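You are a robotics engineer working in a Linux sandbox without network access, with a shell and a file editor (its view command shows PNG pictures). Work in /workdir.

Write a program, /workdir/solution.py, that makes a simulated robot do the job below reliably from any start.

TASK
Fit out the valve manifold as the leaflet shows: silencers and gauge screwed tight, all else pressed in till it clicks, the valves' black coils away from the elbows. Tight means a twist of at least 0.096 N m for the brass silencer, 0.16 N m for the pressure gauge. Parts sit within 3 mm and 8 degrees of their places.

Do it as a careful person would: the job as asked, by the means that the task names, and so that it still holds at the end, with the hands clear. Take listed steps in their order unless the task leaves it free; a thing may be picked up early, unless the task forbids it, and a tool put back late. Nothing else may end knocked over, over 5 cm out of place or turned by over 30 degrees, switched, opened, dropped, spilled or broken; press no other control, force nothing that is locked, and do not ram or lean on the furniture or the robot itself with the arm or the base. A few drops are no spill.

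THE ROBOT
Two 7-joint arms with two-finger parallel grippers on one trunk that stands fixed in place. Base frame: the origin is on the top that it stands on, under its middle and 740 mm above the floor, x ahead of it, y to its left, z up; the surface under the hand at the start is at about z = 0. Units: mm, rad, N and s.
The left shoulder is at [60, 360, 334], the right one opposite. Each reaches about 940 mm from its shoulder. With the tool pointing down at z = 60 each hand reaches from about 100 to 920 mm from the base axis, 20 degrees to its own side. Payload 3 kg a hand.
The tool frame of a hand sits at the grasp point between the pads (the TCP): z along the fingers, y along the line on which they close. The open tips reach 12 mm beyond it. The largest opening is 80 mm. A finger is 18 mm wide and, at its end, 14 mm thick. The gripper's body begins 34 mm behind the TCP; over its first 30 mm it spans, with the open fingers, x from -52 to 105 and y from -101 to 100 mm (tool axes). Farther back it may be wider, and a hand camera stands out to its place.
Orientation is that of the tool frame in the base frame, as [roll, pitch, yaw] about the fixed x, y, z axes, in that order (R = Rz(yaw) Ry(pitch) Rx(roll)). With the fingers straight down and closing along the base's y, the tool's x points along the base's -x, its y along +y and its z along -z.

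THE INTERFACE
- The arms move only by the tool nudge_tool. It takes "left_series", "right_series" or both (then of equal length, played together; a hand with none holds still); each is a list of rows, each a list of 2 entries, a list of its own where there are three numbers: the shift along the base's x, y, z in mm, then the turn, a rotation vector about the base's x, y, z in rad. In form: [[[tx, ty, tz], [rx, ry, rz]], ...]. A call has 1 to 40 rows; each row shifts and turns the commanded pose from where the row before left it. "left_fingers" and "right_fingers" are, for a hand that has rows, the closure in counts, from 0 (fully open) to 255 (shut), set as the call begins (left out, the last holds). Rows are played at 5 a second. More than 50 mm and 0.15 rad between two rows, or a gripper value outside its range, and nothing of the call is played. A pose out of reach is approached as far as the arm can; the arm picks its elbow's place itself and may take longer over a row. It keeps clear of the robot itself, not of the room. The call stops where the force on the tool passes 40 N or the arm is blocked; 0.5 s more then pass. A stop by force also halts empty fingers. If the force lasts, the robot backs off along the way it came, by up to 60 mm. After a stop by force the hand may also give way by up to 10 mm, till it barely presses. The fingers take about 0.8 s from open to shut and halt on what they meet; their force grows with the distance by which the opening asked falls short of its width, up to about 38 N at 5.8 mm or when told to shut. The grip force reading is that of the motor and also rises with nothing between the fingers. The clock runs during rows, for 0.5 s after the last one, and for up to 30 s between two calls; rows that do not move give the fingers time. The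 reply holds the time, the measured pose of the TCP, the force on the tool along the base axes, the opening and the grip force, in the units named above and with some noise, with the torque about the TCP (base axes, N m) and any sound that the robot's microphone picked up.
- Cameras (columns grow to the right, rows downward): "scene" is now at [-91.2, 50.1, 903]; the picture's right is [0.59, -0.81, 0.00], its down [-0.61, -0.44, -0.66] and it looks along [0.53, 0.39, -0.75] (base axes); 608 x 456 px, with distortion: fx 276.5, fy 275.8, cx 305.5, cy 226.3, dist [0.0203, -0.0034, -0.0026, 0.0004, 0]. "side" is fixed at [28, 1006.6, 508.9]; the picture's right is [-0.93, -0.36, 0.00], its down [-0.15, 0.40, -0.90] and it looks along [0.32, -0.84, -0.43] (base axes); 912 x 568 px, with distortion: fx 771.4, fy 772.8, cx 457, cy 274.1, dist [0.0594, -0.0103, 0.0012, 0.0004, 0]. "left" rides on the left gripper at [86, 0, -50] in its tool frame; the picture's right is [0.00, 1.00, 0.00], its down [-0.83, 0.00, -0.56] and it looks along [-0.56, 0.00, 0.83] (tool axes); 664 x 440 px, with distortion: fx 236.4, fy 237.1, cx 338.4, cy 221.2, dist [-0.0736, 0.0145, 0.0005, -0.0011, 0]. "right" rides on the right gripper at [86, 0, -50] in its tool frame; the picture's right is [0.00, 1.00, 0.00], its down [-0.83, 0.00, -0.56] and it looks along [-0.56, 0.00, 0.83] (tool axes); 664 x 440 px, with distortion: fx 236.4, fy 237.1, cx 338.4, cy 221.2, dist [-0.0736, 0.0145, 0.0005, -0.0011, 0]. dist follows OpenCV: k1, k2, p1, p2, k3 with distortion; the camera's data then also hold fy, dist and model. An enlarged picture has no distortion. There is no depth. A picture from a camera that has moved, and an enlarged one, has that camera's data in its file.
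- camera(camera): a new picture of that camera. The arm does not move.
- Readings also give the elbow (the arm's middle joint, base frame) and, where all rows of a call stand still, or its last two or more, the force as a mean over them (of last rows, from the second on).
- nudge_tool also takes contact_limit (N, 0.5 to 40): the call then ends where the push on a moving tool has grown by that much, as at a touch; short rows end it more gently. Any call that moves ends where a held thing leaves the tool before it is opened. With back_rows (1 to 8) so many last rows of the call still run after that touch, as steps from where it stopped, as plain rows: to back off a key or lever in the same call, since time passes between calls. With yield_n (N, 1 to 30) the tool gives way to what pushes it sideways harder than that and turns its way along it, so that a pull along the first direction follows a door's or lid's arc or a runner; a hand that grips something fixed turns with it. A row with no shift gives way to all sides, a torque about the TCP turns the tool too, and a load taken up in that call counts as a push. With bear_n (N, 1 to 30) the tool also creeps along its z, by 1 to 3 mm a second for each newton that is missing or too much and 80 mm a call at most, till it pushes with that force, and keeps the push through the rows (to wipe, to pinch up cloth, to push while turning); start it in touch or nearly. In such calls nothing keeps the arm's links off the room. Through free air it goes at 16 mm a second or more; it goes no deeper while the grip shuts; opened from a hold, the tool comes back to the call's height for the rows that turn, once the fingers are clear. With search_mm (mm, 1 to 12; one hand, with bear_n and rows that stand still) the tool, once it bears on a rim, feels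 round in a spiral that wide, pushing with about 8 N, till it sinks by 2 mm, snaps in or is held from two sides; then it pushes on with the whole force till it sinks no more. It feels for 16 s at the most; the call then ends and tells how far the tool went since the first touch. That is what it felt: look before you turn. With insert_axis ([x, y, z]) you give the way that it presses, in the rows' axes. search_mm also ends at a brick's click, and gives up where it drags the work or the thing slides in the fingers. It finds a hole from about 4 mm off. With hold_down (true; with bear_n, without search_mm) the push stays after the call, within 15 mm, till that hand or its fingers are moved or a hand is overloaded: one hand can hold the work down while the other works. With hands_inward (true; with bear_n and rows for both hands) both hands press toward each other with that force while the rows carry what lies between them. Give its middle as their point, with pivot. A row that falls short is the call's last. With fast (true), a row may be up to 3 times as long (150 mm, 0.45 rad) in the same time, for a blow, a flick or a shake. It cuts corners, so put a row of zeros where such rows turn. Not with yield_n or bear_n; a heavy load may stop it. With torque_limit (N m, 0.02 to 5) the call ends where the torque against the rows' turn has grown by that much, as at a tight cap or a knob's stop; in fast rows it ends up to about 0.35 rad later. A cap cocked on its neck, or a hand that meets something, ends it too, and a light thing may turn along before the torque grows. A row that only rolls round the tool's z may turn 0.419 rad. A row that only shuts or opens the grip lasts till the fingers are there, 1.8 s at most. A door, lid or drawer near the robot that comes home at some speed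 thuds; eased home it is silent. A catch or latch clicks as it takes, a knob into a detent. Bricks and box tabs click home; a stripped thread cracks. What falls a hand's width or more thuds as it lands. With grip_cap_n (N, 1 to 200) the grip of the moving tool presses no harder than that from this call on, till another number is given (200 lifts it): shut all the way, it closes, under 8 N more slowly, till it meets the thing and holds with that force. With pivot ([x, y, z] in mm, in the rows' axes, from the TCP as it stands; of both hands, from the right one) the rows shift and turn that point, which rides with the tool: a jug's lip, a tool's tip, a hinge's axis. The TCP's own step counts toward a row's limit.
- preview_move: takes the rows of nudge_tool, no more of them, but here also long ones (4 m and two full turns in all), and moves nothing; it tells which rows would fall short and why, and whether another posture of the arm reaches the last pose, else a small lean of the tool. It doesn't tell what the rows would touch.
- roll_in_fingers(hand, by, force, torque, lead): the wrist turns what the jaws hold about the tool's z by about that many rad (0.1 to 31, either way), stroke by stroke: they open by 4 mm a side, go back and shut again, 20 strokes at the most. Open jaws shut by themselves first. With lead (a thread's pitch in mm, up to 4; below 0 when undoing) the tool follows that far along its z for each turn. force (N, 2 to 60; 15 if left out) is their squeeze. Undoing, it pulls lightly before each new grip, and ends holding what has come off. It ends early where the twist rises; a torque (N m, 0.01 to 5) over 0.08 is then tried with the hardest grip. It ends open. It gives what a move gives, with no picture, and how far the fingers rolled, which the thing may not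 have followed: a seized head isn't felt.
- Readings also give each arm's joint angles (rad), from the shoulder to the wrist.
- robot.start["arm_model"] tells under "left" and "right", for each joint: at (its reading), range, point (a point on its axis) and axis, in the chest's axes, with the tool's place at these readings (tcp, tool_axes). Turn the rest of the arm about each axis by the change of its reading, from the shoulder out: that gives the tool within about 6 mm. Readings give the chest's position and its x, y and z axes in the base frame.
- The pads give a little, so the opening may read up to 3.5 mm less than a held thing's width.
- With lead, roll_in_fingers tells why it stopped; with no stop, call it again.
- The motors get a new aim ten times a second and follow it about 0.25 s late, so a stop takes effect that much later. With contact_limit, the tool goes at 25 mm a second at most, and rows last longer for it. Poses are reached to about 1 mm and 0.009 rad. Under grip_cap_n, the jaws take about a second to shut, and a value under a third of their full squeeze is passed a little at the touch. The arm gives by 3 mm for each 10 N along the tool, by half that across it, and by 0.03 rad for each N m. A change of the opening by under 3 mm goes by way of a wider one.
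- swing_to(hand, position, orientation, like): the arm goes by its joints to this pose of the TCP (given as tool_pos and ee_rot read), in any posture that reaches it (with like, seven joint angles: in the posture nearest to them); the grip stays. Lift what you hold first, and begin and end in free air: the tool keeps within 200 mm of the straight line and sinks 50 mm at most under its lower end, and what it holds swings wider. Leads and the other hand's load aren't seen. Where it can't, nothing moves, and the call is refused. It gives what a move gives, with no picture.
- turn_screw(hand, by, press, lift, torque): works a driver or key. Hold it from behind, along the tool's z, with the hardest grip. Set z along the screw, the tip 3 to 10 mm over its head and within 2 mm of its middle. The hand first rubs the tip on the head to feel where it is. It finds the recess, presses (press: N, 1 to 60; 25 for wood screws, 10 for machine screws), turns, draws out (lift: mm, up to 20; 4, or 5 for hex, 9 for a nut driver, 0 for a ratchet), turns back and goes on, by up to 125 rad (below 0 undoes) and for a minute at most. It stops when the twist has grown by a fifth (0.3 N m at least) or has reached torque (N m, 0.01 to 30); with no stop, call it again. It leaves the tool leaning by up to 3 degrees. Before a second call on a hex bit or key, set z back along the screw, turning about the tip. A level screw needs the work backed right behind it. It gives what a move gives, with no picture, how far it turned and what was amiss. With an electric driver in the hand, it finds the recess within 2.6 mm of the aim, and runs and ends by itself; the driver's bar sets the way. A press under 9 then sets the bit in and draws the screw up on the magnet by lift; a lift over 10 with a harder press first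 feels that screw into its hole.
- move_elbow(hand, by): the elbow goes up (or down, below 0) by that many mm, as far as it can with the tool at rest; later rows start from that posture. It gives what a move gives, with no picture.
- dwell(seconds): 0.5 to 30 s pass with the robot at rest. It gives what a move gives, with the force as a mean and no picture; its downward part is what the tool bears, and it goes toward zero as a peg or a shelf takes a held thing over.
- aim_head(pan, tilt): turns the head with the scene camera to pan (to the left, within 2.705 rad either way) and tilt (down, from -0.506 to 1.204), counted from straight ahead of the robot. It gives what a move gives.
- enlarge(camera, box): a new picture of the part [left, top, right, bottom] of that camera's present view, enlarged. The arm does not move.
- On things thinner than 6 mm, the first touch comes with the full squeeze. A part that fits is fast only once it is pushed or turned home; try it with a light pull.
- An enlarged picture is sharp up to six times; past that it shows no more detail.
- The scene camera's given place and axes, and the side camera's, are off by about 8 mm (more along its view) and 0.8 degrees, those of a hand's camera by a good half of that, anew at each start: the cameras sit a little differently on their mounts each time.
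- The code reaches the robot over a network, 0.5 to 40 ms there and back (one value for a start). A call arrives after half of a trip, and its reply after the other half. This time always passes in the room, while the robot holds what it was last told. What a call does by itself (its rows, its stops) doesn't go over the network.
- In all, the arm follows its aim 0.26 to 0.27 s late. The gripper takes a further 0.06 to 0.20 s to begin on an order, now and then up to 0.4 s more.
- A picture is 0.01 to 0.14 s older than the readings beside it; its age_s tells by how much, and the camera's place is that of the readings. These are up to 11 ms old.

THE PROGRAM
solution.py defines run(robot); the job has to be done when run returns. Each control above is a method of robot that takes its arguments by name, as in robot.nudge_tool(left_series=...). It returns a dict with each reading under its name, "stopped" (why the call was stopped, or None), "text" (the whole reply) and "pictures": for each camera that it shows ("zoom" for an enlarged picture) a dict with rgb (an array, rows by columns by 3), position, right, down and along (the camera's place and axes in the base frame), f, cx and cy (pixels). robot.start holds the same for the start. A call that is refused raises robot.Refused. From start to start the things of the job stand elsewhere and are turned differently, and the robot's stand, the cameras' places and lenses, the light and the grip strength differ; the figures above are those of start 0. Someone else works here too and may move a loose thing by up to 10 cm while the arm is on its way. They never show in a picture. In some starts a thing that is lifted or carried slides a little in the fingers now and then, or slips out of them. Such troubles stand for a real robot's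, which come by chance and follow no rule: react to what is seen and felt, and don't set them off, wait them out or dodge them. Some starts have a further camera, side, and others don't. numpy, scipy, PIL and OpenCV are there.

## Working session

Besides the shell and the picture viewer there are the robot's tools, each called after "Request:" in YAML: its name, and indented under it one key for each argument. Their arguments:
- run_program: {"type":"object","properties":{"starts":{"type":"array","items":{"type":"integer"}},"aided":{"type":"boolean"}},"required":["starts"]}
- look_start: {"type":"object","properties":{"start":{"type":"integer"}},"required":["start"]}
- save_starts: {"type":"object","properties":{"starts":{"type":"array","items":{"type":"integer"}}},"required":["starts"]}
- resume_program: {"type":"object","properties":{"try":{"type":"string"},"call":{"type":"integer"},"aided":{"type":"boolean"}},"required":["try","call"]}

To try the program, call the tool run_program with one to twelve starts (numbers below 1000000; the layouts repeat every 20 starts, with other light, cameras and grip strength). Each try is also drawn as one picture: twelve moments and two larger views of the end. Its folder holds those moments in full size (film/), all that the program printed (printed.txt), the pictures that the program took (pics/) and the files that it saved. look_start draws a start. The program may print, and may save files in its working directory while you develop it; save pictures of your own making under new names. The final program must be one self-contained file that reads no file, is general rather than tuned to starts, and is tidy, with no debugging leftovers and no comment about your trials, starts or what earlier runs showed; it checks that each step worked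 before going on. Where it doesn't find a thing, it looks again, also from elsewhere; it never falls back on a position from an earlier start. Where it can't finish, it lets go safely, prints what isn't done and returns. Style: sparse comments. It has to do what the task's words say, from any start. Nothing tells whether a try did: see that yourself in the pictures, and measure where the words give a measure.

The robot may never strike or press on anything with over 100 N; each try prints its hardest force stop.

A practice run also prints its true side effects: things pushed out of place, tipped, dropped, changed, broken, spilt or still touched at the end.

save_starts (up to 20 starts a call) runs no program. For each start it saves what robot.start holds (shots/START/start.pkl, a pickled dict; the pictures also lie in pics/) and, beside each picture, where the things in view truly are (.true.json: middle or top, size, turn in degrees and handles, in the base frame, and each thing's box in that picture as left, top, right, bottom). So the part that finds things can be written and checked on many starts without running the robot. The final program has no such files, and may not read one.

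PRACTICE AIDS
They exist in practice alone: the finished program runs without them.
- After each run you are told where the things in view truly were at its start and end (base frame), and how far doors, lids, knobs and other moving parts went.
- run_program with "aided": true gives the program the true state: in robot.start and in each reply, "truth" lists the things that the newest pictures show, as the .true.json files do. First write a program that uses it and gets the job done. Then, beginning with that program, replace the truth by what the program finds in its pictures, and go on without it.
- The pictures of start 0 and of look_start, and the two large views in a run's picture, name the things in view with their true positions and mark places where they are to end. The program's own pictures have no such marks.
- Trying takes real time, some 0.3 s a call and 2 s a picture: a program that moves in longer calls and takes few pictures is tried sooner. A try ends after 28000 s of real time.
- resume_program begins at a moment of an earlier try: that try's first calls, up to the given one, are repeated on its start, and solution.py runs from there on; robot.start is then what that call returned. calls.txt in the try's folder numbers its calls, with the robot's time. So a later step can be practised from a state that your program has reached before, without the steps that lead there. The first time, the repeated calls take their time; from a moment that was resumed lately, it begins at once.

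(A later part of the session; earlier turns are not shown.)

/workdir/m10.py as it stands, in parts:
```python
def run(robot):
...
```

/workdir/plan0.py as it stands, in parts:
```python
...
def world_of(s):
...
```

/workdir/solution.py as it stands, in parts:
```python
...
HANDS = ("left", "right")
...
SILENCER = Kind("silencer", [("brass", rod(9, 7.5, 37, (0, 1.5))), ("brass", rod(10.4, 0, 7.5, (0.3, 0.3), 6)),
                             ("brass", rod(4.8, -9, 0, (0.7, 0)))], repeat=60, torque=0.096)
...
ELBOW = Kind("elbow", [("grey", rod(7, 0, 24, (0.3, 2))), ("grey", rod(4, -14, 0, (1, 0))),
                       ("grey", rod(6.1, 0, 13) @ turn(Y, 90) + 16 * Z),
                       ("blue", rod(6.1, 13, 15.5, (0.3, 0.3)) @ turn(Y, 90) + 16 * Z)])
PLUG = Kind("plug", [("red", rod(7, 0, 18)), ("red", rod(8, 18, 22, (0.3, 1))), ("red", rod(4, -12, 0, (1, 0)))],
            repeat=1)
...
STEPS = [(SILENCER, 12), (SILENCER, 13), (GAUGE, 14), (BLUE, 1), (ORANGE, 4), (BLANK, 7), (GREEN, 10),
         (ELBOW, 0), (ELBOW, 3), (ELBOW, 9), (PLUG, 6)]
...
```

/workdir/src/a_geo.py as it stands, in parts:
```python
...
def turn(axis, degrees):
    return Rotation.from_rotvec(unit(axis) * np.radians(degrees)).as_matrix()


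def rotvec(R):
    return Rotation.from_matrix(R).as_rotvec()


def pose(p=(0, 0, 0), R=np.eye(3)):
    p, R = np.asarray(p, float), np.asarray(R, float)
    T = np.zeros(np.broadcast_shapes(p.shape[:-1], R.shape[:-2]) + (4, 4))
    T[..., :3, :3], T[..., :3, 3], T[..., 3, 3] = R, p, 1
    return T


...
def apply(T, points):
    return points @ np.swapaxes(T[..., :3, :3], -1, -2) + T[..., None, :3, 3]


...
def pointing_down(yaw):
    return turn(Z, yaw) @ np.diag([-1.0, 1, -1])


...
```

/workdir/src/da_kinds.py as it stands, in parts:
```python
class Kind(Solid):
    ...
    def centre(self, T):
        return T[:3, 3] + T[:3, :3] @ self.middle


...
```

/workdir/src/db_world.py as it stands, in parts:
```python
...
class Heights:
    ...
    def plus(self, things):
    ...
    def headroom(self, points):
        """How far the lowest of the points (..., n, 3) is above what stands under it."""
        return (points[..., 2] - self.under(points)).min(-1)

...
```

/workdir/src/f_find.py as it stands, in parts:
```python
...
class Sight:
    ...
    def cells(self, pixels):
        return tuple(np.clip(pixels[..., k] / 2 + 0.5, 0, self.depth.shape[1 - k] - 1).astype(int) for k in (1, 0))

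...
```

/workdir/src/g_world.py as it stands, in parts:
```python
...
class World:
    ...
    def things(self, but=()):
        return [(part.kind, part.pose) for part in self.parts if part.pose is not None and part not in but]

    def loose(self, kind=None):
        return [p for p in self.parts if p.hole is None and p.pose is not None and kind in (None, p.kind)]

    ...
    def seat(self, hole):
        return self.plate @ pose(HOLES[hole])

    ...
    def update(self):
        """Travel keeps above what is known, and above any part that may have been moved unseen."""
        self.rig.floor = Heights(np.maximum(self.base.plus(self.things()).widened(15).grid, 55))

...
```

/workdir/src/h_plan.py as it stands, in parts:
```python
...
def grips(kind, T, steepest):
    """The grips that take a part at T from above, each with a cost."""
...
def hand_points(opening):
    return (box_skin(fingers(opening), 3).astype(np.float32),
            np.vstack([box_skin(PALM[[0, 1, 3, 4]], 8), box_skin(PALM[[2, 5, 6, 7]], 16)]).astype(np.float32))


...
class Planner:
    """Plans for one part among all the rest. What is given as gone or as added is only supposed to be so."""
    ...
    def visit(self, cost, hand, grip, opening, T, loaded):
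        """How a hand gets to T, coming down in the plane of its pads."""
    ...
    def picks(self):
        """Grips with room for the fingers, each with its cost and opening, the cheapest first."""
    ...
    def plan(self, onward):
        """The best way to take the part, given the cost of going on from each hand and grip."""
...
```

```bash
cd /workdir && cat devlib.py load.py plan0.py b.sh two.sh tru.py det1.py; cat o1.txt o2.txt
```

```text
import pickle,time,json
np.set_printoptions(precision=2,suppress=True,linewidth=200)
LOG=[]; TAG=["-"]; TRUTH=[None]
def keep(v,tag,**k):
    d={a:b for a,b in v.__dict__.items() if a in('rgb','hand','tool','opening','hands','f','centre','size')}
    d['rgb']=cv2.imencode('.jpg',d['rgb'],[cv2.IMWRITE_JPEG_QUALITY,97,cv2.IMWRITE_JPEG_SAMPLING_FACTOR,cv2.IMWRITE_JPEG_SAMPLING_FACTOR_444])[1]; d.update(tag=tag,**k); LOG.append(d); return v
def save(): pickle.dump(LOG,open('log.pkl','wb'))
MAN={0:(295,300),1:(245,150),2:(245,150),3:(295,150),4:(245,150),5:(245,150),6:(295,200),7:(295,200),8:(245,250),9:(295,200),10:(245,150),11:(295,250),12:(245,350),13:(245,150),14:(295,150),15:(245,200),16:(245,150),17:(295,150),18:(245,150),19:(245,250)}
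LX=[435.0,413.6,496.3,536.5,512.0,454.5,359.7,451.1,441.6,377.6,543.1,457.5,326.3,523.1,515.4,413.7,330.0,530.8,534.2,435.5]
LY=[518,525.1,452.8,307.9,434.7,406.6,396.3,497.9,505.7,496.1,395.2,528.6,473,309.4,338.4,523.9,420.7,305.8,428,511.4]
def which(robot): return int(np.argmin(np.hypot(np.array(LX)-robot.start['left_tool_pos'][0],np.array(LY)-robot.start['left_tool_pos'][1])))
T0=time.time()
def DEBUG(*a):
    def f(x): return f"{x:.2f}" if isinstance(x,(float,np.floating)) else str(x).replace('np.float64','').replace('np.float32','').replace('array','')
    with open('debug.txt','a') as o: print(f"{time.time()-T0:.0f} #{len(LOG)}",*map(f,a),file=o)
def local(A,B,axes):
    d=difference(A,B); return np.r_[d[:3]@axes,np.degrees(d[3:]@axes)].round(1)
LONG={'blue valve':'blue valve','orange valve':'orange valve','green valve':'green valve','blanking module':'blanking module','silencer':'brass silencer','gauge':'pressure gauge','elbow':'elbow connector','plug':'stop plug'}
def describe(kind,T):
    c=kind.centre(T)+(T[:3,0]*1.25 if kind.name=='elbow' else 0); tilt=np.degrees(np.arccos(np.clip(T[2,2],-1,1))); yaw=np.degrees(np.arctan2(T[1,0],T[0,0]))
    out=f"{kind.name} {c.round(1)} t{tilt:.1f} y{yaw:.0f}"
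    ts=[t for t in (LOG[-1].get('truth') or [] if LOG else []) if t['name']==LONG[kind.name]]
    if ts:
        t=min(ts,key=lambda t:np.linalg.norm(t['centre']-c)); out+=f" ERR{(c-t['centre']).round(1)} t{t.get('tilt')} y{(t.get('yaw',0)+270)%360-180:.0f}"
    return out
import os; os.environ.setdefault('OMP_NUM_THREADS','1'); os.environ.setdefault('OPENBLAS_NUM_THREADS','1')
import glob,json,cv2,pickle,sys,time
for f in sorted(glob.glob('/workdir/src/*.py')):
    exec(compile(open(f).read(),f,'exec'))
np.set_printoptions(precision=2,suppress=True,linewidth=200)
exec(open('/workdir/devlib.py').read())
from mont import mont
MOUNTS={h:CAMERA for h in HANDS}
def from_pics(d,hands,mounts=MOUNTS):
    out=[]
    for f,h in zip(sorted(glob.glob(d+'/pics/*_zoom.png')),hands):
        p=json.load(open(f[:-3]+'json')); p['rgb']=cv2.imread(f)[...,::-1].copy()
        v=View(p,h,None,80,mounts); v.tool=pose(p['position'],Rotation.from_matrix(np.array([p['right'],p['down'],p['along']]).T).as_matrix())@inverse(CAMERA); out.append(v)
    return out
def from_log(d,mounts=MOUNTS):
    out=[]
    for e in pickle.load(open(d+'/log.pkl','rb')):
        v=View.__new__(View); v.__dict__.update(e); v.rgb=cv2.imdecode(e['rgb'],1); v.mounts=mounts; v.__dict__.setdefault('hands',[(e.get('opening'),e['tool'])]); out.append(v)
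    return out
def bgr(v): return v.rgb[...,::-1].copy()

def draw(im,v,solid,T,others=(),col=(0,255,0)):
    p,n,m=outline(solid,T,v,3)
    for x,y in v.project(apply(T,p)): cv2.circle(im,(int(x*16),int(y*16)),10,col,-1,cv2.LINE_AA,4)
    return im
def crop(im,v,p,mm,size=300):
    c=v.project(np.array(p,float)); s=v.f/np.linalg.norm(v.pose[:3,3]-p)*mm/size
    return cv2.warpAffine(im,np.array([[s,0,c[0]-s*size/2],[0,s,c[1]-s*size/2]]),(size,size),flags=cv2.INTER_LINEAR|cv2.WARP_INVERSE_MAP)
from tru import *
class Fake:
    Refused=Exception
    def __init__(s,n): s.start=pickle.load(open(f'shots/{n%20}/start.pkl','rb'))
def world_of(s):
    rig=Rig(Fake(s)); w=World(rig); m,w.plate=pickle.load(open(f'runs/018_start{s}/cal.pkl','rb')); w.site=w.plate[:3,3]*[1,1,0]
    K={k.name:k for k in KINDS}; w.parts=[Part(K[n],T) for n,T in pickle.load(open(f'near{s}.pkl','rb'))]
    fx=pickle.load(open(f'found{s}.pkl','rb'))[1]
    w.fixed=[(MANIFOLD,w.plate)]+[(x,pose(w.site)) for x in WORKPLACE]+[(PEDESTAL,pose(a.shoulder*[1,1,0])) for a in rig.arms.values()]+list(zip([PRINTED]*2+[HOLDER]*2,fx))
    C,B=pickle.load(open(f'clut{s}.pkl','rb')); w.bare=Heights(B)
    w.assume(Heights(np.maximum(Heights().plus(w.fixed+[(UNSURVEYED[0],pose(w.site))]).grid,C)))
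    for h in HANDS:
        spot=[420,-280 if h=='right' else 640,400]; q=rig.arms[h].postures(pose(spot,pointing_down(0))[None])[1]; rig.parked[h]=q[rig.arms[h].awkwardness(q).argmin()]
    return w
if __name__=='__main__':
  for s in map(int,sys.argv[1:]):
    w=world_of(s); print('==',s,end=' ')
    for kind,hole in STEPS:
        t0=time.time(); plans=[]
        for p in w.loose(kind):
            P=Planner(w,p,hole); plans.append((P.plan(P.onward),P))
        v,P=min(plans,key=lambda x:x[0].cost); o=f"{kind.name[:3]} {v.cost:.1f}"
        if v.hand:
            o+=f"{v.hand[0]} w{v.grip.width:.0f}+{v.opening-v.grip.width:.0f} t{tilt_of(v.path[-1]):.0f}"
            a=P.seating(v.hand,v.grip); b=P.passing(v.hand,v.grip) if a.cost>6 else NO_WAY
            if min(a.cost,b.cost)>11: o+=f" PUT {P.putting(v.hand,v.grip).cost:.1f}"
            elif b.cost<a.cost: o+=f" PASS w{b.grip.width:.0f} z{v.grip.pose[2,3]:.0f}/{b.grip.pose[2,3]:.0f} m{P.meeting(v.hand,v.grip,b.grip)[0].cost:.1f}"
        print(o+f" ({time.time()-t0:.0f}s)",end='; ',flush=True)
        P.part.pose=w.seat(hole); P.part.hole=hole; w.update()
    print()
#!/bin/bash
cat src/*.py devlib.py "$@" > solution.py && python -c "import ast;ast.parse(open('solution.py').read())"
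#!/bin/bash
# two.sh script "args1" "args2"
python $1 $2 > o1.txt 2>&1 &
python $1 $3 > o2.txt 2>&1; wait; cat o1.txt o2.txt
from load import *
from raw import MAN
NAMES={'blue valve':BLUE,'orange valve':ORANGE,'green valve':GREEN,'blanking module':BLANK,'brass silencer':SILENCER,'pressure gauge':GAUGE,'elbow connector':ELBOW,'stop plug':PLUG}
def standing(t,k,dy=90):
    R=turn(Z,t['yaw']+dy); return pose(np.array(t['centre'])-R@k.middle,R)
def data(s):
    d=glob.glob(f'runs/01[89]_start{s}')[0]
    m,plate=pickle.load(open(d+'/cal.pkl','rb')); V=from_log(d,m); tr={}
    for v in V:
        for t in v.truth or []:
            if 'centre' in t: tr[t['name'],tuple(t['centre'])]=t
    return V,plate,list(tr.values())
def report(k,T,mark,tr):
    c=apply(T,k.middle[None])[0]; ts=[t for t in tr if NAMES.get(t['name']) is k]
    t=min(ts,key=lambda t:np.linalg.norm(t['centre']-c)) if ts else None
    if t is None or np.linalg.norm(t['centre']-c)>25:
        u=min(tr,key=lambda t:np.linalg.norm(t['centre']-c))
        return f"[F:{u['name'].split()[-1][:4] if np.linalg.norm(u['centre']-c)<35 else c.round()} {mark:.2f}]"
    tilt=np.degrees(np.arccos(np.clip(T[2,2],-1,1))); yaw=np.degrees(np.arctan2(T[1,0],T[0,0]))
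    dy=(yaw-t['yaw']-90+180)%360-180 if k.repeat==360 and t['tilt']<10 else 0
    return f"[{mark:.2f} d{np.linalg.norm(t['centre']-c):.1f}"+(f" t{tilt:.0f}/{t['tilt']}" if tilt>3 or t['tilt'] else "")+(f" y{dy:.0f}]" if abs(dy)>2 else "]")
from tru import *
def setup(s):
    V,plate,tr=data(s); M=plate[:3,3]*[1,1,0]; A=V; V=[v for v in V if v.tag=='sweep']
    bench={h:bench_tone([v for v in V if v.hand==h]) for h in HANDS}
    known=[(MANIFOLD,plate),(PEDESTAL,pose([60,360,0])),(PEDESTAL,pose([60,-360,0]))]+[(w,pose(M)) for w in WORKPLACE]
    H=[(HOLDER,standing(t,HOLDER)) for t in tr if 'holder' in t['name']]
    L=[(Solid(('robot',LEAFLET.hull)),standing(t,LEAFLET)) for t in tr if t['name']=='leaflet']
    S=[Sight(v,bench[v.hand],known+H+L) for v in V]
    return A,S,plate,tr,M,Heights().plus(known[:1]+H),known+H+L,bench
if __name__=='__main__':
  for s in map(int,sys.argv[1:]):
    A,S,plate,tr,M,ground,_,_=setup(s); print('==',s,end=' ')
    for k,n in((BLUE,1),(ORANGE,1),(GREEN,1),(SILENCER,2),(GAUGE,1),(PLUG,1),(BLANK,1),(ELBOW,3)):
        sp=np.array(likely_spots(k,S,M+REGION)); print(k.name[:4],len(sp),end=':')
        for t in tr:
            if NAMES.get(t['name']) is k:
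                d=np.linalg.norm((sp-t['centre'])[:,:2],axis=1); i=np.flatnonzero(d<max(k.radius*.6,12))
                print(f"#{i[0]}({d[i[0]]:.0f})" if len(i) else f"MISS({d.min():.0f})",end=' ')
            if NAMES.get(t['name']) is k and t['tilt']<3:
                T=standing(t,k); q=quality(k,T,showing(S,T[:3,3],k.radius/2))
                if q<0.55: print(f"q{q:.2f}",end=' ')
            for x in S:
                if NAMES.get(t['name']) is k and t['tilt']<3: x.add(k,standing(t,k))
    print()
== 20 sil 2.8l w18+13 t0 (45s); sil 3.8l w18+13 t1 (8s); gau 2.2l w42+13 t1 (55s); blu 5.2l w18+13 t30 (6s); ora 2.3l w56+13 t1 (6s); bla 2.3l w56+13 t1 (4s); gre 3.8l w56+13 t1 (8s); elb 7.0l w14+13 t0 (9s); elb inf (2s); elb inf (2s); plu 5.9l w16+13 t1 (17s); 
== 22 sil 6.6l w18+13 t16 (70s); sil 14.0l w18+8 t16 PUT 0.5 (57s); gau 7.3l w18+8 t2 PASS w42 z-2/26 m5.7 (79s); blu 13.9l w18+13 t45 PUT 1.0 (7s); ora 3.7l w56+13 t14 (6s); bla 5.3l w18+13 t15 PASS w56 z-0/15 m7.8 (13s); gre 2.7l w56+13 t15 (9s); elb 11.5r w14+13 t1 PUT 0.7 (19s); elb 6.7l w14+13 t14 (10s); elb inf (1s); plu inf (3s); 
```

View /workdir/start0/pics/000_scene.png

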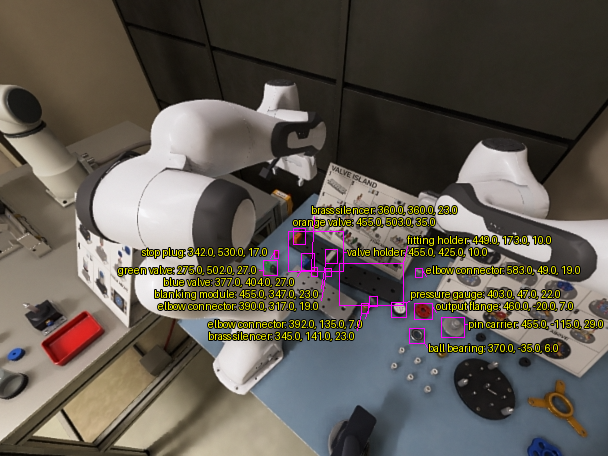

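```bash
cd /workdir && cat dump.py && python dump.py 0 2 2>&1 | head -60; ls runs; ls v | head -50
```

```text
import json,glob,pickle
for s in range(20):
    d=pickle.load(open(f'shots/{s}/start.pkl','rb'))
    seen={}
    for f in glob.glob(f'shots/{s}/pics/*.true.json'):
        for t in json.load(open(f))['things']:
            seen[(t['name'],tuple(t.get('centre',[0,0,0])))]=t
    print('==',s,d['left_tool_pos'],d['right_tool_pos'],d['head pan, tilt'])
    sh={'blanking module':'blank','brass silencer':'sil','elbow connector':'elb','pressure gauge':'gauge','stop plug':'plug','fitting holder':'FH','valve holder':'VH','blue valve':'blue','green valve':'green','orange valve':'orange'}
    print('; '.join(f"{sh.get(k[0],k[0])} {','.join(str(int(x)) for x in k[1])} y{t.get('yaw',999):.0f}"+(f" T{t['tilt']}" if t.get('tilt') else '') for k,t in sorted(seen.items()) if k[0] not in('ball bearing','output flange','pin carrier')))
    for k,t in seen.items():
        if 'yaw' not in t and s==1: print(t)
== 0 [435.0, 518.0, 353.0] [484.3, 28.1, 335.5] [0.628, 0.85]
blank 455,347,23 y-90; blue 377,404,27 y-97; sil 345,141,23 y146; sil 360,360,23 y-62; elb 390,317,19 y-170; elb 392,135,7 y-29 T90; elb 583,49,19 y160; FH 449,173,10 y-81; green 275,502,27 y175; orange 455,503,35 y-90; gauge 403,47,22 y-3; plug 342,530,17 y-6; VH 455,425,10 y-90
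== 1 [413.6, 525.1, 263.5] [550.6, 100.7, 318.3] [0.204, 1.028]
blank 328,218,15 y-75; blue 257,374,27 y-43; sil 338,100,23 y23; sil 473,-118,23 y-9; elb 316,324,19 y1; elb 331,161,19 y71; elb 459,-50,7 y32 T69; FH 405,25,10 y-90; green 386,424,27 y64; leaflet 574,150,133 y-90; orange 540,420,27 y130; gauge 350,-69,22 y-105; plug 341,20,17 y20; third main switch 571,542,8 y999; VH 405,275,10 y-90
{'name': 'third main switch', 'centre': [571.0, 542.0, 8.0], 'handles': [[576.0, 542.0, 8.0]], 'moves': 'turns', 'axis': [-1.0, 0.0, 0.0], 'pivot': [564.0, 542.0, 8.0], 'now': 90.0, 'shut_open': [0.0, 90.0], 'box': [344, 253, 354, 258]}
== 2 [496.3, 452.8, 264.5] [598.9, -2.2, 330.2] [0.265, 1.093]
blank 328,169,15 y-105 T180; blue 373,436,27 y48; sil 346,-50,9 y122 T90; sil 409,-122,23 y-94; elb 291,-123,19 y56; elb 337,257,7 y43 T90; elb 498,-115,19 y-13; FH 410,34,10 y-90; green 405,301,35 y-90; leaflet 572,190,133 y-92; orange 308,374,27 y-4; gauge 313,4,21 y-59 T90; plug 317,105,7 y-83 T86; third main switch 571,542,8 y999; VH 405,275,10 y-90
== 3 [536.5, 307.9, 250.7] [573.4, -213.6, 288.1] [0.527, 0.983]
blank 383,197,15 y-168; blue 459,246,35 y-90; sil 381,69,23 y58; sil 488,-139,23 y172; elb 254,-77,19 y-104; elb 357,-82,19 y50; elb 551,-106,19 y-160; green 455,435,27 y-74; leaflet 624,-390,133 y-90; leaflet 624,150,133 y-90; orange 376,332,9 y24 T90; gauge 422,-113,22 y35; plug 341,-29,17 y86; VH 459,272,10 y-90
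== 4 [512.0, 434.7, 304.2] [631.7, -49.6, 329.2] [0.576, 1.004]
blank 430,434,15 y48; blue 316,195,27 y-15; sil 332,129,23 y12; sil 371,150,9 y53 T90; elb 196,-39,19 y71; elb 296,-14,19 y-11; elb 326,33,19 y32; FH 405,25,10 y-90; green 279,321,27 y-118; leaflet 568,163,133 y-91; orange 268,392,27 y-134; gauge 459,-133,22 y-3; plug 332,-50,17 y114; third main switch 571,542,8 y999; VH 405,275,10 y-90
== 5 [454.5, 406.6, 316.9] [484.4, -25.3, 311.1] [0.272, 1.07]
blank 248,-57,15 y97; blue 399,252,35 y-93; sil 354,-135,23 y-104; sil 430,3,35 y-90; elb 310,226,19 y-63; elb 318,60,7 y-122 T90; elb 324,31,10 y23 T90; FH 405,25,10 y-90; green 456,433,27 y-120; leaflet 574,150,133 y-90; orange 369,385,35 y142; gauge 436,-122,21 y3 T90; plug 316,304,17 y-67; third main switch 570,543,8 y999; VH 400,278,10 y-93
== 6 [359.7, 396.3, 292.5] [623.8, 16.3, 267.6] [0.414, 1.054]
blank 362,335,15 y68; blue 304,468,27 y-25; sil 358,162,23 y-32; sil 416,-93,23 y-30; elb 362,102,19 y-46; elb 364,214,19 y150; elb 477,105,25 y-90; FH 455,75,10 y-90; green 464,338,35 y-94; leaflet 624,200,133 y-90; orange 367,412,27 y31; gauge 364,3,22 y-32; plug 270,44,17 y111; VH 462,312,10 y-94
== 7 [451.1, 497.9, 303.5] [548.8, 110.7, 335.2] [0.485, 1.087]
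blank 464,259,23 y-88; blue 462,311,35 y-88; sil 368,101,23 y119; sil 378,194,23 y-130; elb 225,47,19 y-124; elb 383,33,19 y148; elb 384,322,19 y-159; FH 455,75,10 y-90; green 283,410,27 y142; leaflet 624,200,133 y-90; orange 357,380,27 y-97; gauge 397,-23,22 y-127; plug 378,245,7 y-82 T86; third main switch 621,592,8 y999; VH 461,337,10 y-88
== 8 [441.6, 505.7, 306.5] [625.4, 25.6, 309.5] [0.311, 1.052]
blank 257,58,15 y-82; blue 332,285,9 y-88 T90; sil 331,80,23 y70; sil 345,216,9 y24 T90; elb 334,412,19 y7; elb 432,103,25 y94 T5; elb 488,-6,19 y-176; FH 405,125,10 y-90; green 422,528,27 y57; leaflet 574,250,133 y-90; orange 515,519,27 y-44; gauge 405,43,33 y-90; plug 308,13,17 y82; third main switch 571,642,8 y999; VH 405,375,10 y-90
== 9 [377.6, 496.1, 251.7] [621.8, 44.0, 279.8] [0.264, 1.021]
blank 248,429,15 y-93; blue 455,299,35 y-90; sil 374,113,23 y27; sil 429,-78,23 y91; elb 300,-6,19 y-88; elb 377,302,19 y-106; elb 559,-73,19 y-24; FH 455,75,10 y-90; green 571,467,27 y120; leaflet 609,203,133 y-90; orange 417,481,27 y-63; gauge 371,204,17 y-49 T57; plug 388,375,17 y156; third main switch 621,592,8 y999; VH 455,325,10 y-90
== 10 [543.1, 395.2, 280.2] [566.8, -29.3, 345.3] [0.311, 1.107]
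blank 301,385,15 y49; blue 326,217,27 y23; sil 306,2,23 y60; sil 346,25,23 y174; elb 295,-80,19 y53; elb 329,95,19 y103; elb 518,-75,19 y113; FH 402,19,10 y-89; green 319,313,27 y-124; leaflet 572,174,133 y-89; orange 205,349,27 y127; gauge 404,-63,33 y-89; plug 483,-149,17 y118; third main switch 570,543,8 y999; VH 405,275,10 y-90
== 11 [457.5, 528.6, 262.6] [562.6, 23.9, 298.4] [0.457, 1.016]
blank 455,297,23 y-90; blue 399,538,27 y-54; sil 384,146,23 y-94; sil 391,96,23 y-18; elb 382,229,19 y-6; elb 382,267,19 y94; elb 460,530,19 y69; FH 455,125,10 y-90; green 381,366,27 y9; leaflet 624,250,133 y-90; orange 288,521,27 y-159; gauge 372,3,22 y142; plug 503,-7,17 y69; third main switch 621,642,8 y999; VH 455,375,10 y-90
== 12 [326.3, 473.0, 297.1] [611.2, 5.3, 313.2] [0.517, 1.021]
blank 404,501,23 y-91; blue 330,434,27 y-107; sil 321,175,23 y-85; sil 355,83,23 y93; elb 267,174,19 y13; elb 320,300,19 y-149; elb 461,293,7 y146 T69; green 196,587,27 y-103; leaflet 574,-190,133 y-90; leaflet 574,350,133 y-90; orange 434,632,27 y-158; gauge 412,102,22 y71; plug 440,349,12 y-15 T58; VH 405,475,10 y-90
== 13 [523.1, 309.4, 307.3] [638.1, -150.3, 314.7] [0.288, 1.068]
blank 399,192,23 y-93; blue 402,244,35 y-93; sil 336,-49,23 y-147; sil 380,3,35 y-90; elb 330,85,19 y-177; elb 345,133,7 y113 T90; elb 530,-99,19 y-29; green 324,8,27 y39; leaflet 566,156,133 y-90; leaflet 574,-390,133 y-90; orange 326,381,9 y132 T90; gauge 330,-102,22 y78; plug 328,196,17 y39; third main switch 570,543,8 y999; VH 403,270,10 y-93
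== 14 [515.4, 338.4, 279.5] [532.6, -107.2, 337.2] [0.377, 1.082]
blank 478,427,15 y115; blue 389,137,20 y0 T86; sil 377,44,23 y-58; sil 512,-119,23 y-73; elb 224,-3,19 y-115; elb 328,-40,19 y27; elb 369,72,7 y16 T90; green 258,330,27 y19; leaflet 625,155,133 y-91; orange 292,443,27 y79; gauge 455,-57,33 y-90; plug 378,235,17 y26; third main switch 621,542,8 y999; VH 455,275,10 y-90
== 15 [413.7, 523.9, 353.0] [485.0, -6.9, 346.9] [0.278, 1.056]
blank 307,403,15 y-39; blue 312,480,27 y10; sil 386,-105,23 y104; sil 438,-72,23 y-84; elb 270,4,19 y-28; elb 312,273,19 y-160; elb 325,335,19 y44; FH 405,75,10 y-90; green 330,150,27 y-8; leaflet 569,155,133 y-89; orange 511,459,27 y170; gauge 324,-59,22 y20; plug 222,20,17 y18; third main switch 571,592,8 y999
== 16 [330.0, 420.7, 333.8] [484.7, 21.0, 327.0] [0.354, 1.051]
blank 332,96,15 y-20; blue 262,353,27 y-34; sil 320,-17,23 y29; sil 493,-104,23 y-159; elb 154,139,19 y-98; elb 315,218,19 y67; elb 453,-35,19 y-107; FH 405,25,10 y-90; green 529,421,27 y79; leaflet 574,150,133 y-90; orange 306,418,27 y-106; gauge 352,-75,22 y-108; plug 189,309,17 y-92; VH 405,275,10 y-90
== 17 [530.8, 305.8, 304.5] [465.0, -137.4, 266.9] [0.244, 1.042]
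blank 442,425,15 y-118; blue 309,360,27 y-147; sil 384,-119,23 y-128; sil 389,61,23 y0; elb 281,-100,19 y59; elb 377,144,19 y-140; elb 526,-143,19 y-35; FH 455,25,10 y-90; green 387,220,9 y-36 T90; leaflet 623,157,133 y-91; orange 533,437,27 y72; gauge 455,-113,22 y-47; plug 366,104,17 y147
== 18 [534.2, 428.0, 298.7] [483.6, -38.8, 271.3] [0.169, 1.026]
blank 405,197,23 y-90; blue 272,380,27 y147; sil 314,154,23 y-179; sil 391,-155,23 y19; elb 322,-82,19 y-46; elb 324,171,7 y53 T90; elb 414,-82,19 y169; FH 407,36,10 y-95; green 495,412,27 y27; leaflet 574,150,133 y-90; orange 316,305,27 y174; gauge 347,55,22 y-33; plug 506,-112,17 y38; third main switch 570,543,8 y999
== 19 [435.5, 511.4, 325.0] [646.5, 56.1, 277.0] [0.417, 1.035]
blank 403,292,23 y-95; blue 408,343,35 y-95; sil 314,206,23 y99; sil 469,-34,23 y-176; elb 328,302,19 y171; elb 358,230,19 y148; elb 453,57,19 y-93; FH 405,125,10 y-90; green 265,441,27 y-71; leaflet 574,250,133 y-90; orange 376,531,27 y38; gauge 337,32,22 y2; plug 349,-26,17 y-166; third main switch 571,642,8 y999; VH 410,369,10 y-95
002_start0
003_start0
004_start0
005_start0
006_start2
007_start1
007_start3
008_start0
008_start12
008_start13
008_start14
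008_start2
008_start5
008_start8
008_start9
009_start1
010_start1
011_start1
011_start2
012_start6
013_start10
014_start10
015_start4
016_start12
017_start27
018_start20
018_start21
018_start22
018_start25
018_start28
018_start29
018_start32
018_start33
018_start34
018_start37
a.png
b.png
c.png
d.png
d0.png
d12.png
d13.png
d14.png
d2.png
d20.png
d21.png
d22.png
d25.png
d28.png
d29.png
d32.png
d33.png
d34.png
d37.png
d5.png
d8.png
d9.png
n20.png
n29.png
```

```bash
cd /workdir && cat > prof.py <<'E'
from plan0 import *
import cProfile,pstats
w=world_of(22)
p=w.loose(SILENCER)[0]
def f():
    P=Planner(w,p,12); return P.plan(P.onward)
cProfile.run('f()','/tmp/prof'); pstats.Stats('/tmp/prof').sort_stats('cumtime').print_stats(22)
E
python prof.py 2>&1 | cut -c1-150 | tail -32
```

```text
Mon Dec 21 20:11:44 2026    /tmp/prof

         4569543 function calls (4566729 primitive calls) in 35.984 seconds

   Ordered by: cumulative time
   List reduced from 244 to 22 due to restriction <22>

   ncalls  tottime  percall  cumtime  percall filename:lineno(function)
        1    0.000    0.000   35.999   35.999 {built-in method builtins.exec}
        1    0.000    0.000   35.998   35.998 <string>:1(<module>)
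        1    0.000    0.000   35.998   35.998 /workdir/prof.py:5(f)
        1    0.005    0.005   35.867   35.867 /workdir/src/h_plan.py:142(plan)
       70    0.003    0.000   33.347    0.476 /workdir/src/h_plan.py:291(onward)
       70    0.060    0.001   33.340    0.476 /workdir/src/h_plan.py:202(passing)
 2954/140    0.014    0.000   33.021    0.236 /workdir/src/h_plan.py:88(remember)
       70    0.000    0.000   32.431    0.463 /workdir/src/h_plan.py:188(takings)
        2    0.030    0.015   32.431   16.215 /workdir/src/h_plan.py:190(work)
      270    0.027    0.000   31.785    0.118 /workdir/src/h_plan.py:164(seating)
      200    0.053    0.000   31.450    0.157 /workdir/src/h_plan.py:175(best)
     2684    0.171    0.000   29.421    0.011 /workdir/src/h_plan.py:113(visit)
      518    0.003    0.000   28.009    0.054 /workdir/src/h_plan.py:119(<lambda>)
      518    0.135    0.000   28.006    0.054 /workdir/src/c_rig.py:185(reach)
      586    1.575    0.003   18.764    0.032 /workdir/src/c_rig.py:82(clearance)
     1242    7.084    0.006    9.392    0.008 /workdir/src/a_geo.py:111(box_distance)
     1337    1.129    0.001    8.634    0.006 /workdir/src/b_arm.py:87(solve)
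      819    0.109    0.000    6.119    0.007 /workdir/src/b_arm.py:117(follow)
    17563    1.813    0.000    5.137    0.000 /workdir/src/b_arm.py:60(joint)
     1758    3.845    0.002    4.272    0.002 /workdir/src/a_geo.py:105(distances)
      518    0.024    0.000    2.852    0.006 /workdir/src/b_arm.py:112(postures)
```

```bash
cd /workdir && cat > dbg1.py <<'E'
from plan0 import *
for s in (20,22):
  w=world_of(s)
  for stage in (0,1):
    if stage:
        for kind,hole in STEPS[:7]:
            p=w.loose(kind)[0]; p.pose=w.seat(hole); p.hole=hole
        w.update()
    for k,h in ((ELBOW,3),(PLUG,6)):
      for p in w.loose(k):
        P=Planner(w,p,h); g=grips(k,p.pose,47); pk=P.picks()
        vs=[min(P.visit(c,hd,gr,o,p.pose@gr.pose,False).cost for hd in HANDS) for c,gr,o in pk[:40]]
        print(s,stage,k.name,k.centre(p.pose).round(),'t',np.degrees(np.arccos(p.pose[2,2])).round(),len(g),len(pk),min(vs,default=None))
E
python dbg1.py
```

```text
20 0 elbow [390. 318.  19.] t 0.0 1184 62 1.0791110168576554
20 0 elbow [391. 136.   6.] t 90.0 576 0 None
20 0 elbow [583.  50.  19.] t 2.0 1346 0 None
20 0 plug [342. 531.  17.] t 1.0 5784 151 0.9802056172028226
20 1 elbow [390. 318.  19.] t 0.0 1184 32 2.649269396989178
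20 1 elbow [391. 136.   6.] t 90.0 576 0 None
20 1 elbow [583.  50.  19.] t 2.0 1346 0 None
20 1 plug [342. 531.  17.] t 1.0 5784 184 0.9797958761820487
22 0 elbow [338. 258.   6.] t 91.0 570 0 None
22 0 elbow [ 498. -116.   19.] t 1.0 1346 17 0.49266529759327166
22 0 elbow [ 292. -124.   19.] t 1.0 1340 91 0.6097522900728876
22 0 plug [316. 105.   7.] t 90.0 3198 28 1.396083564203244
22 1 elbow [338. 258.   6.] t 91.0 570 0 None
22 1 elbow [ 498. -116.   19.] t 1.0 1346 19 0.49266529759327166
22 1 elbow [ 292. -124.   19.] t 1.0 1340 93 0.6097522900728876
22 1 plug [316. 105.   7.] t 90.0 3198 0 None
```

```bash
cd /workdir && cat > dbg2.py <<'E'
from plan0 import *
ims=[]
for s,idx in ((20,1),(20,2),(22,0)):
    w=world_of(s); p=w.loose(ELBOW)[idx]; P=Planner(w,p,3); c=ELBOW.centre(p.pose)
    i,j=P.heights.cells(c); g=w.base.plus(w.things()).grid[i-130:i+130,j-130:j+130][::-1,::-1]
    ims.append(cv2.resize(cv2.applyColorMap((np.sqrt(np.clip(g/150,0,1))*255).astype(np.uint8),cv2.COLORMAP_TURBO),None,fx=2,fy=2,interpolation=0))
    G=grips(ELBOW,p.pose,47); poses=p.pose@np.array([g.pose for _,g in G]); W=np.array([g.width for _,g in G])
    print(p.pose.round(2))
    for wd in set(W):
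        tips,palm=hand_points(wd+5); ps=poses[W==wd]
        a=P.maps[2].headroom(apply(ps,tips)); b=P.maps[5].headroom(apply(ps,palm)); print(wd,len(ps),np.sort(a)[-3:],np.sort(b)[-3:],np.sort(np.minimum(a-1.3,b-2))[-3:])
cv2.imwrite('v/a.png',np.hstack(ims))
E
python dbg2.py
```

```text
[[  0.87  -0.09  -0.49 396.84]
 [ -0.48   0.06  -0.87 138.6 ]
 [  0.11   0.99   0.01   6.35]
 [  0.     0.     0.     1.  ]]
8.0 300 [-14.23 -13.35 -13.35] [20.65 21.85 21.85] [-17.54 -17.53 -17.53]
14.0 140 [-13.72 -12.68 -12.68] [11.79 13.24 14.39] [-17.86 -16.7  -16.7 ]
22.5 136 [-25.38 -23.78 -23.78] [-2.99 -1.44 -1.44] [-26.99 -26.68 -25.08]
[[ -0.45   0.89  -0.03 581.48]
 [ -0.89  -0.45   0.01  46.39]
 [ -0.01   0.03   1.    13.69]
 [  0.     0.     0.     1.  ]]
14.0 1210 [27.38 27.39 27.39] [-34.43 -32.99 -29.87] [-36.43 -34.99 -31.87]
22.5 136 [22.12 23.53 23.53] [-48.69 -45.95 -45.95] [-50.94 -47.95 -47.95]
[[ -0.73  -0.05   0.69 331.27]
 [ -0.69  -0.02  -0.73 258.58]
 [  0.05  -1.    -0.02   6.8 ]
 [  0.     0.     0.     1.  ]]
8.0 302 [-2.68  1.02  1.02] [2.25 3.25 4.56] [-7.55 -7.5  -7.5 ]
14.0 132 [1.14 2.34 2.34] [-5.47 -4.44 -4.44] [-11.49 -10.33 -10.33]
22.5 136 [-20.48 -20.39 -20.39] [-15.42 -13.84 -13.84] [-22.04 -21.78 -21.78]
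```

View /workdir/v/a.png

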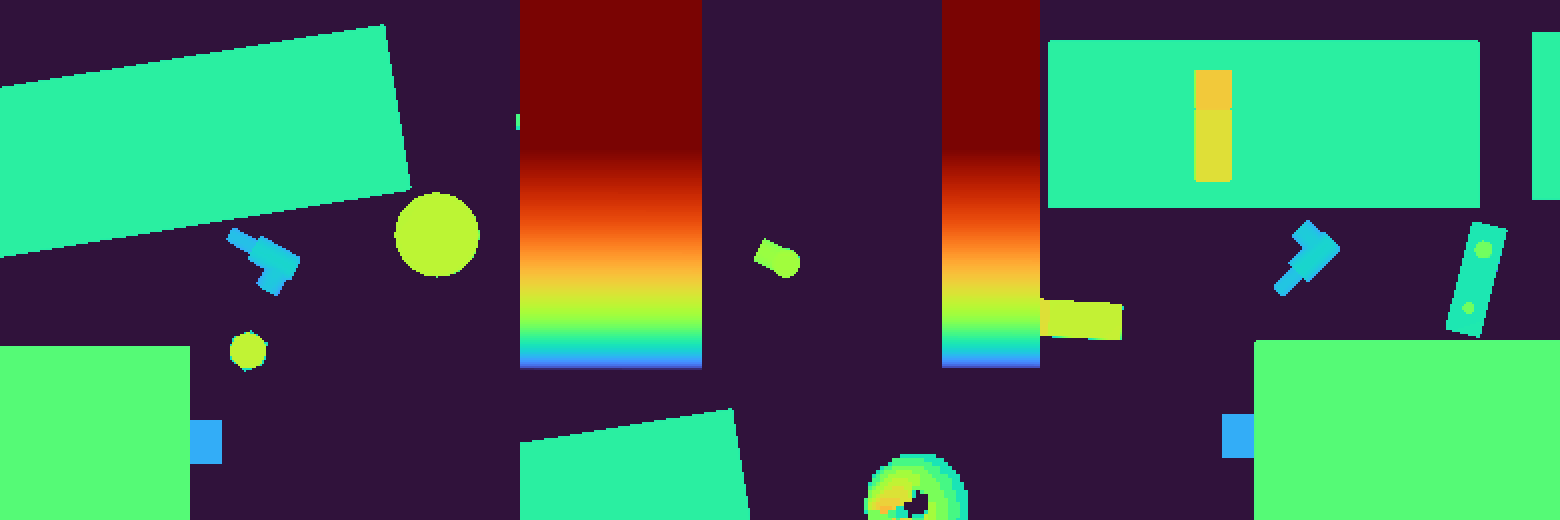

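```bash
cd /workdir && cat > dbg3.py <<'E'
from plan0 import *
w=world_of(20); p=w.loose(ELBOW)[2]; P=Planner(w,p,3)
for s,T in w.fixed[-4:-2]: print(T[:3,3],np.degrees(rotvec(T[:3,:3])))
top=p.pose[:3,3]+[0,0,19]
tips,palm=hand_points(22)
res=[]
for yaw in range(0,360,5):
  Rs=np.array([pointing_down(yaw)@turn(X,r)@turn(Y,pt) for r in range(-40,41,10) for pt in range(-75,76,5)])
  keys=[(yaw,r,pt) for r in range(-40,41,10) for pt in range(-75,76,5)]
  ps=pose(top-Rs[:,:,2]*6,Rs)
  a=P.maps[2].headroom(apply(ps,palm)); b=P.maps[2].headroom(apply(ps,tips))
  res+=list(zip(np.minimum(a,b),keys))
res.sort(key=lambda r:-r[0])
print([(round(a),k) for a,k in res[:12]])
print([(round(a),k) for a,k in res if k[1]==0][:12])
print([(round(a),k) for a,k in res if abs(k[1])==10][:8])
print([(round(a),k) for a,k in res if abs(k[1])==20][:8])
E
python dbg3.py; python - <<'E'
import json,glob
for f in glob.glob('/workdir/shots/0/pics/*.true.json'):
    for t in json.load(open(f))['things']:
        if t['name']=='leaflet': print(t)
E
```

```text
[527.99 298.97   0.  ] [-0.    0.   -0.03]
[ 528.07 -241.78    0.  ] [ 0.   -0.   -0.03]
[(21, (285, -10, 10)), (21, (280, -10, 10)), (20, (275, -10, 15)), (20, (280, -10, 15)), (20, (285, -10, 15)), (19, (280, -10, 5)), (19, (285, 0, 15)), (18, (280, -20, 0)), (18, (275, -20, 0)), (18, (180, 0, 45)), (18, (290, -10, 15)), (18, (270, -20, 5))]
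[(19, (285, 0, 15)), (18, (180, 0, 45)), (13, (180, 0, 40)), (13, (180, 0, 50)), (12, (280, 0, 15)), (10, (185, 0, 50)), (9, (180, 0, 35)), (8, (280, 0, 10)), (7, (180, 0, 55)), (7, (185, 0, 55)), (6, (185, 0, 45)), (5, (275, 0, 15))]
[(21, (285, -10, 10)), (21, (280, -10, 10)), (20, (275, -10, 15)), (20, (280, -10, 15)), (20, (285, -10, 15)), (19, (280, -10, 5)), (18, (290, -10, 15)), (17, (275, -10, 10))]
[(18, (280, -20, 0)), (18, (275, -20, 0)), (18, (270, -20, 5)), (18, (275, -20, 5)), (18, (280, -20, 5)), (17, (265, -20, 10)), (17, (270, -20, 10)), (17, (275, -20, 10))]
```

```bash
cd /workdir && python - <<'E'
import cv2
a=cv2.imread('shots/0/pics/000_side.png'); b=cv2.imread('shots/0/pics/000_right.png')
print(a.shape,b.shape)
import numpy as np
b=cv2.resize(b,None,fx=568/440,fy=568/440)
cv2.imwrite('v/a.png',np.hstack([a,b]))
E
```

```text
(568, 912, 3) (440, 664, 3)
```

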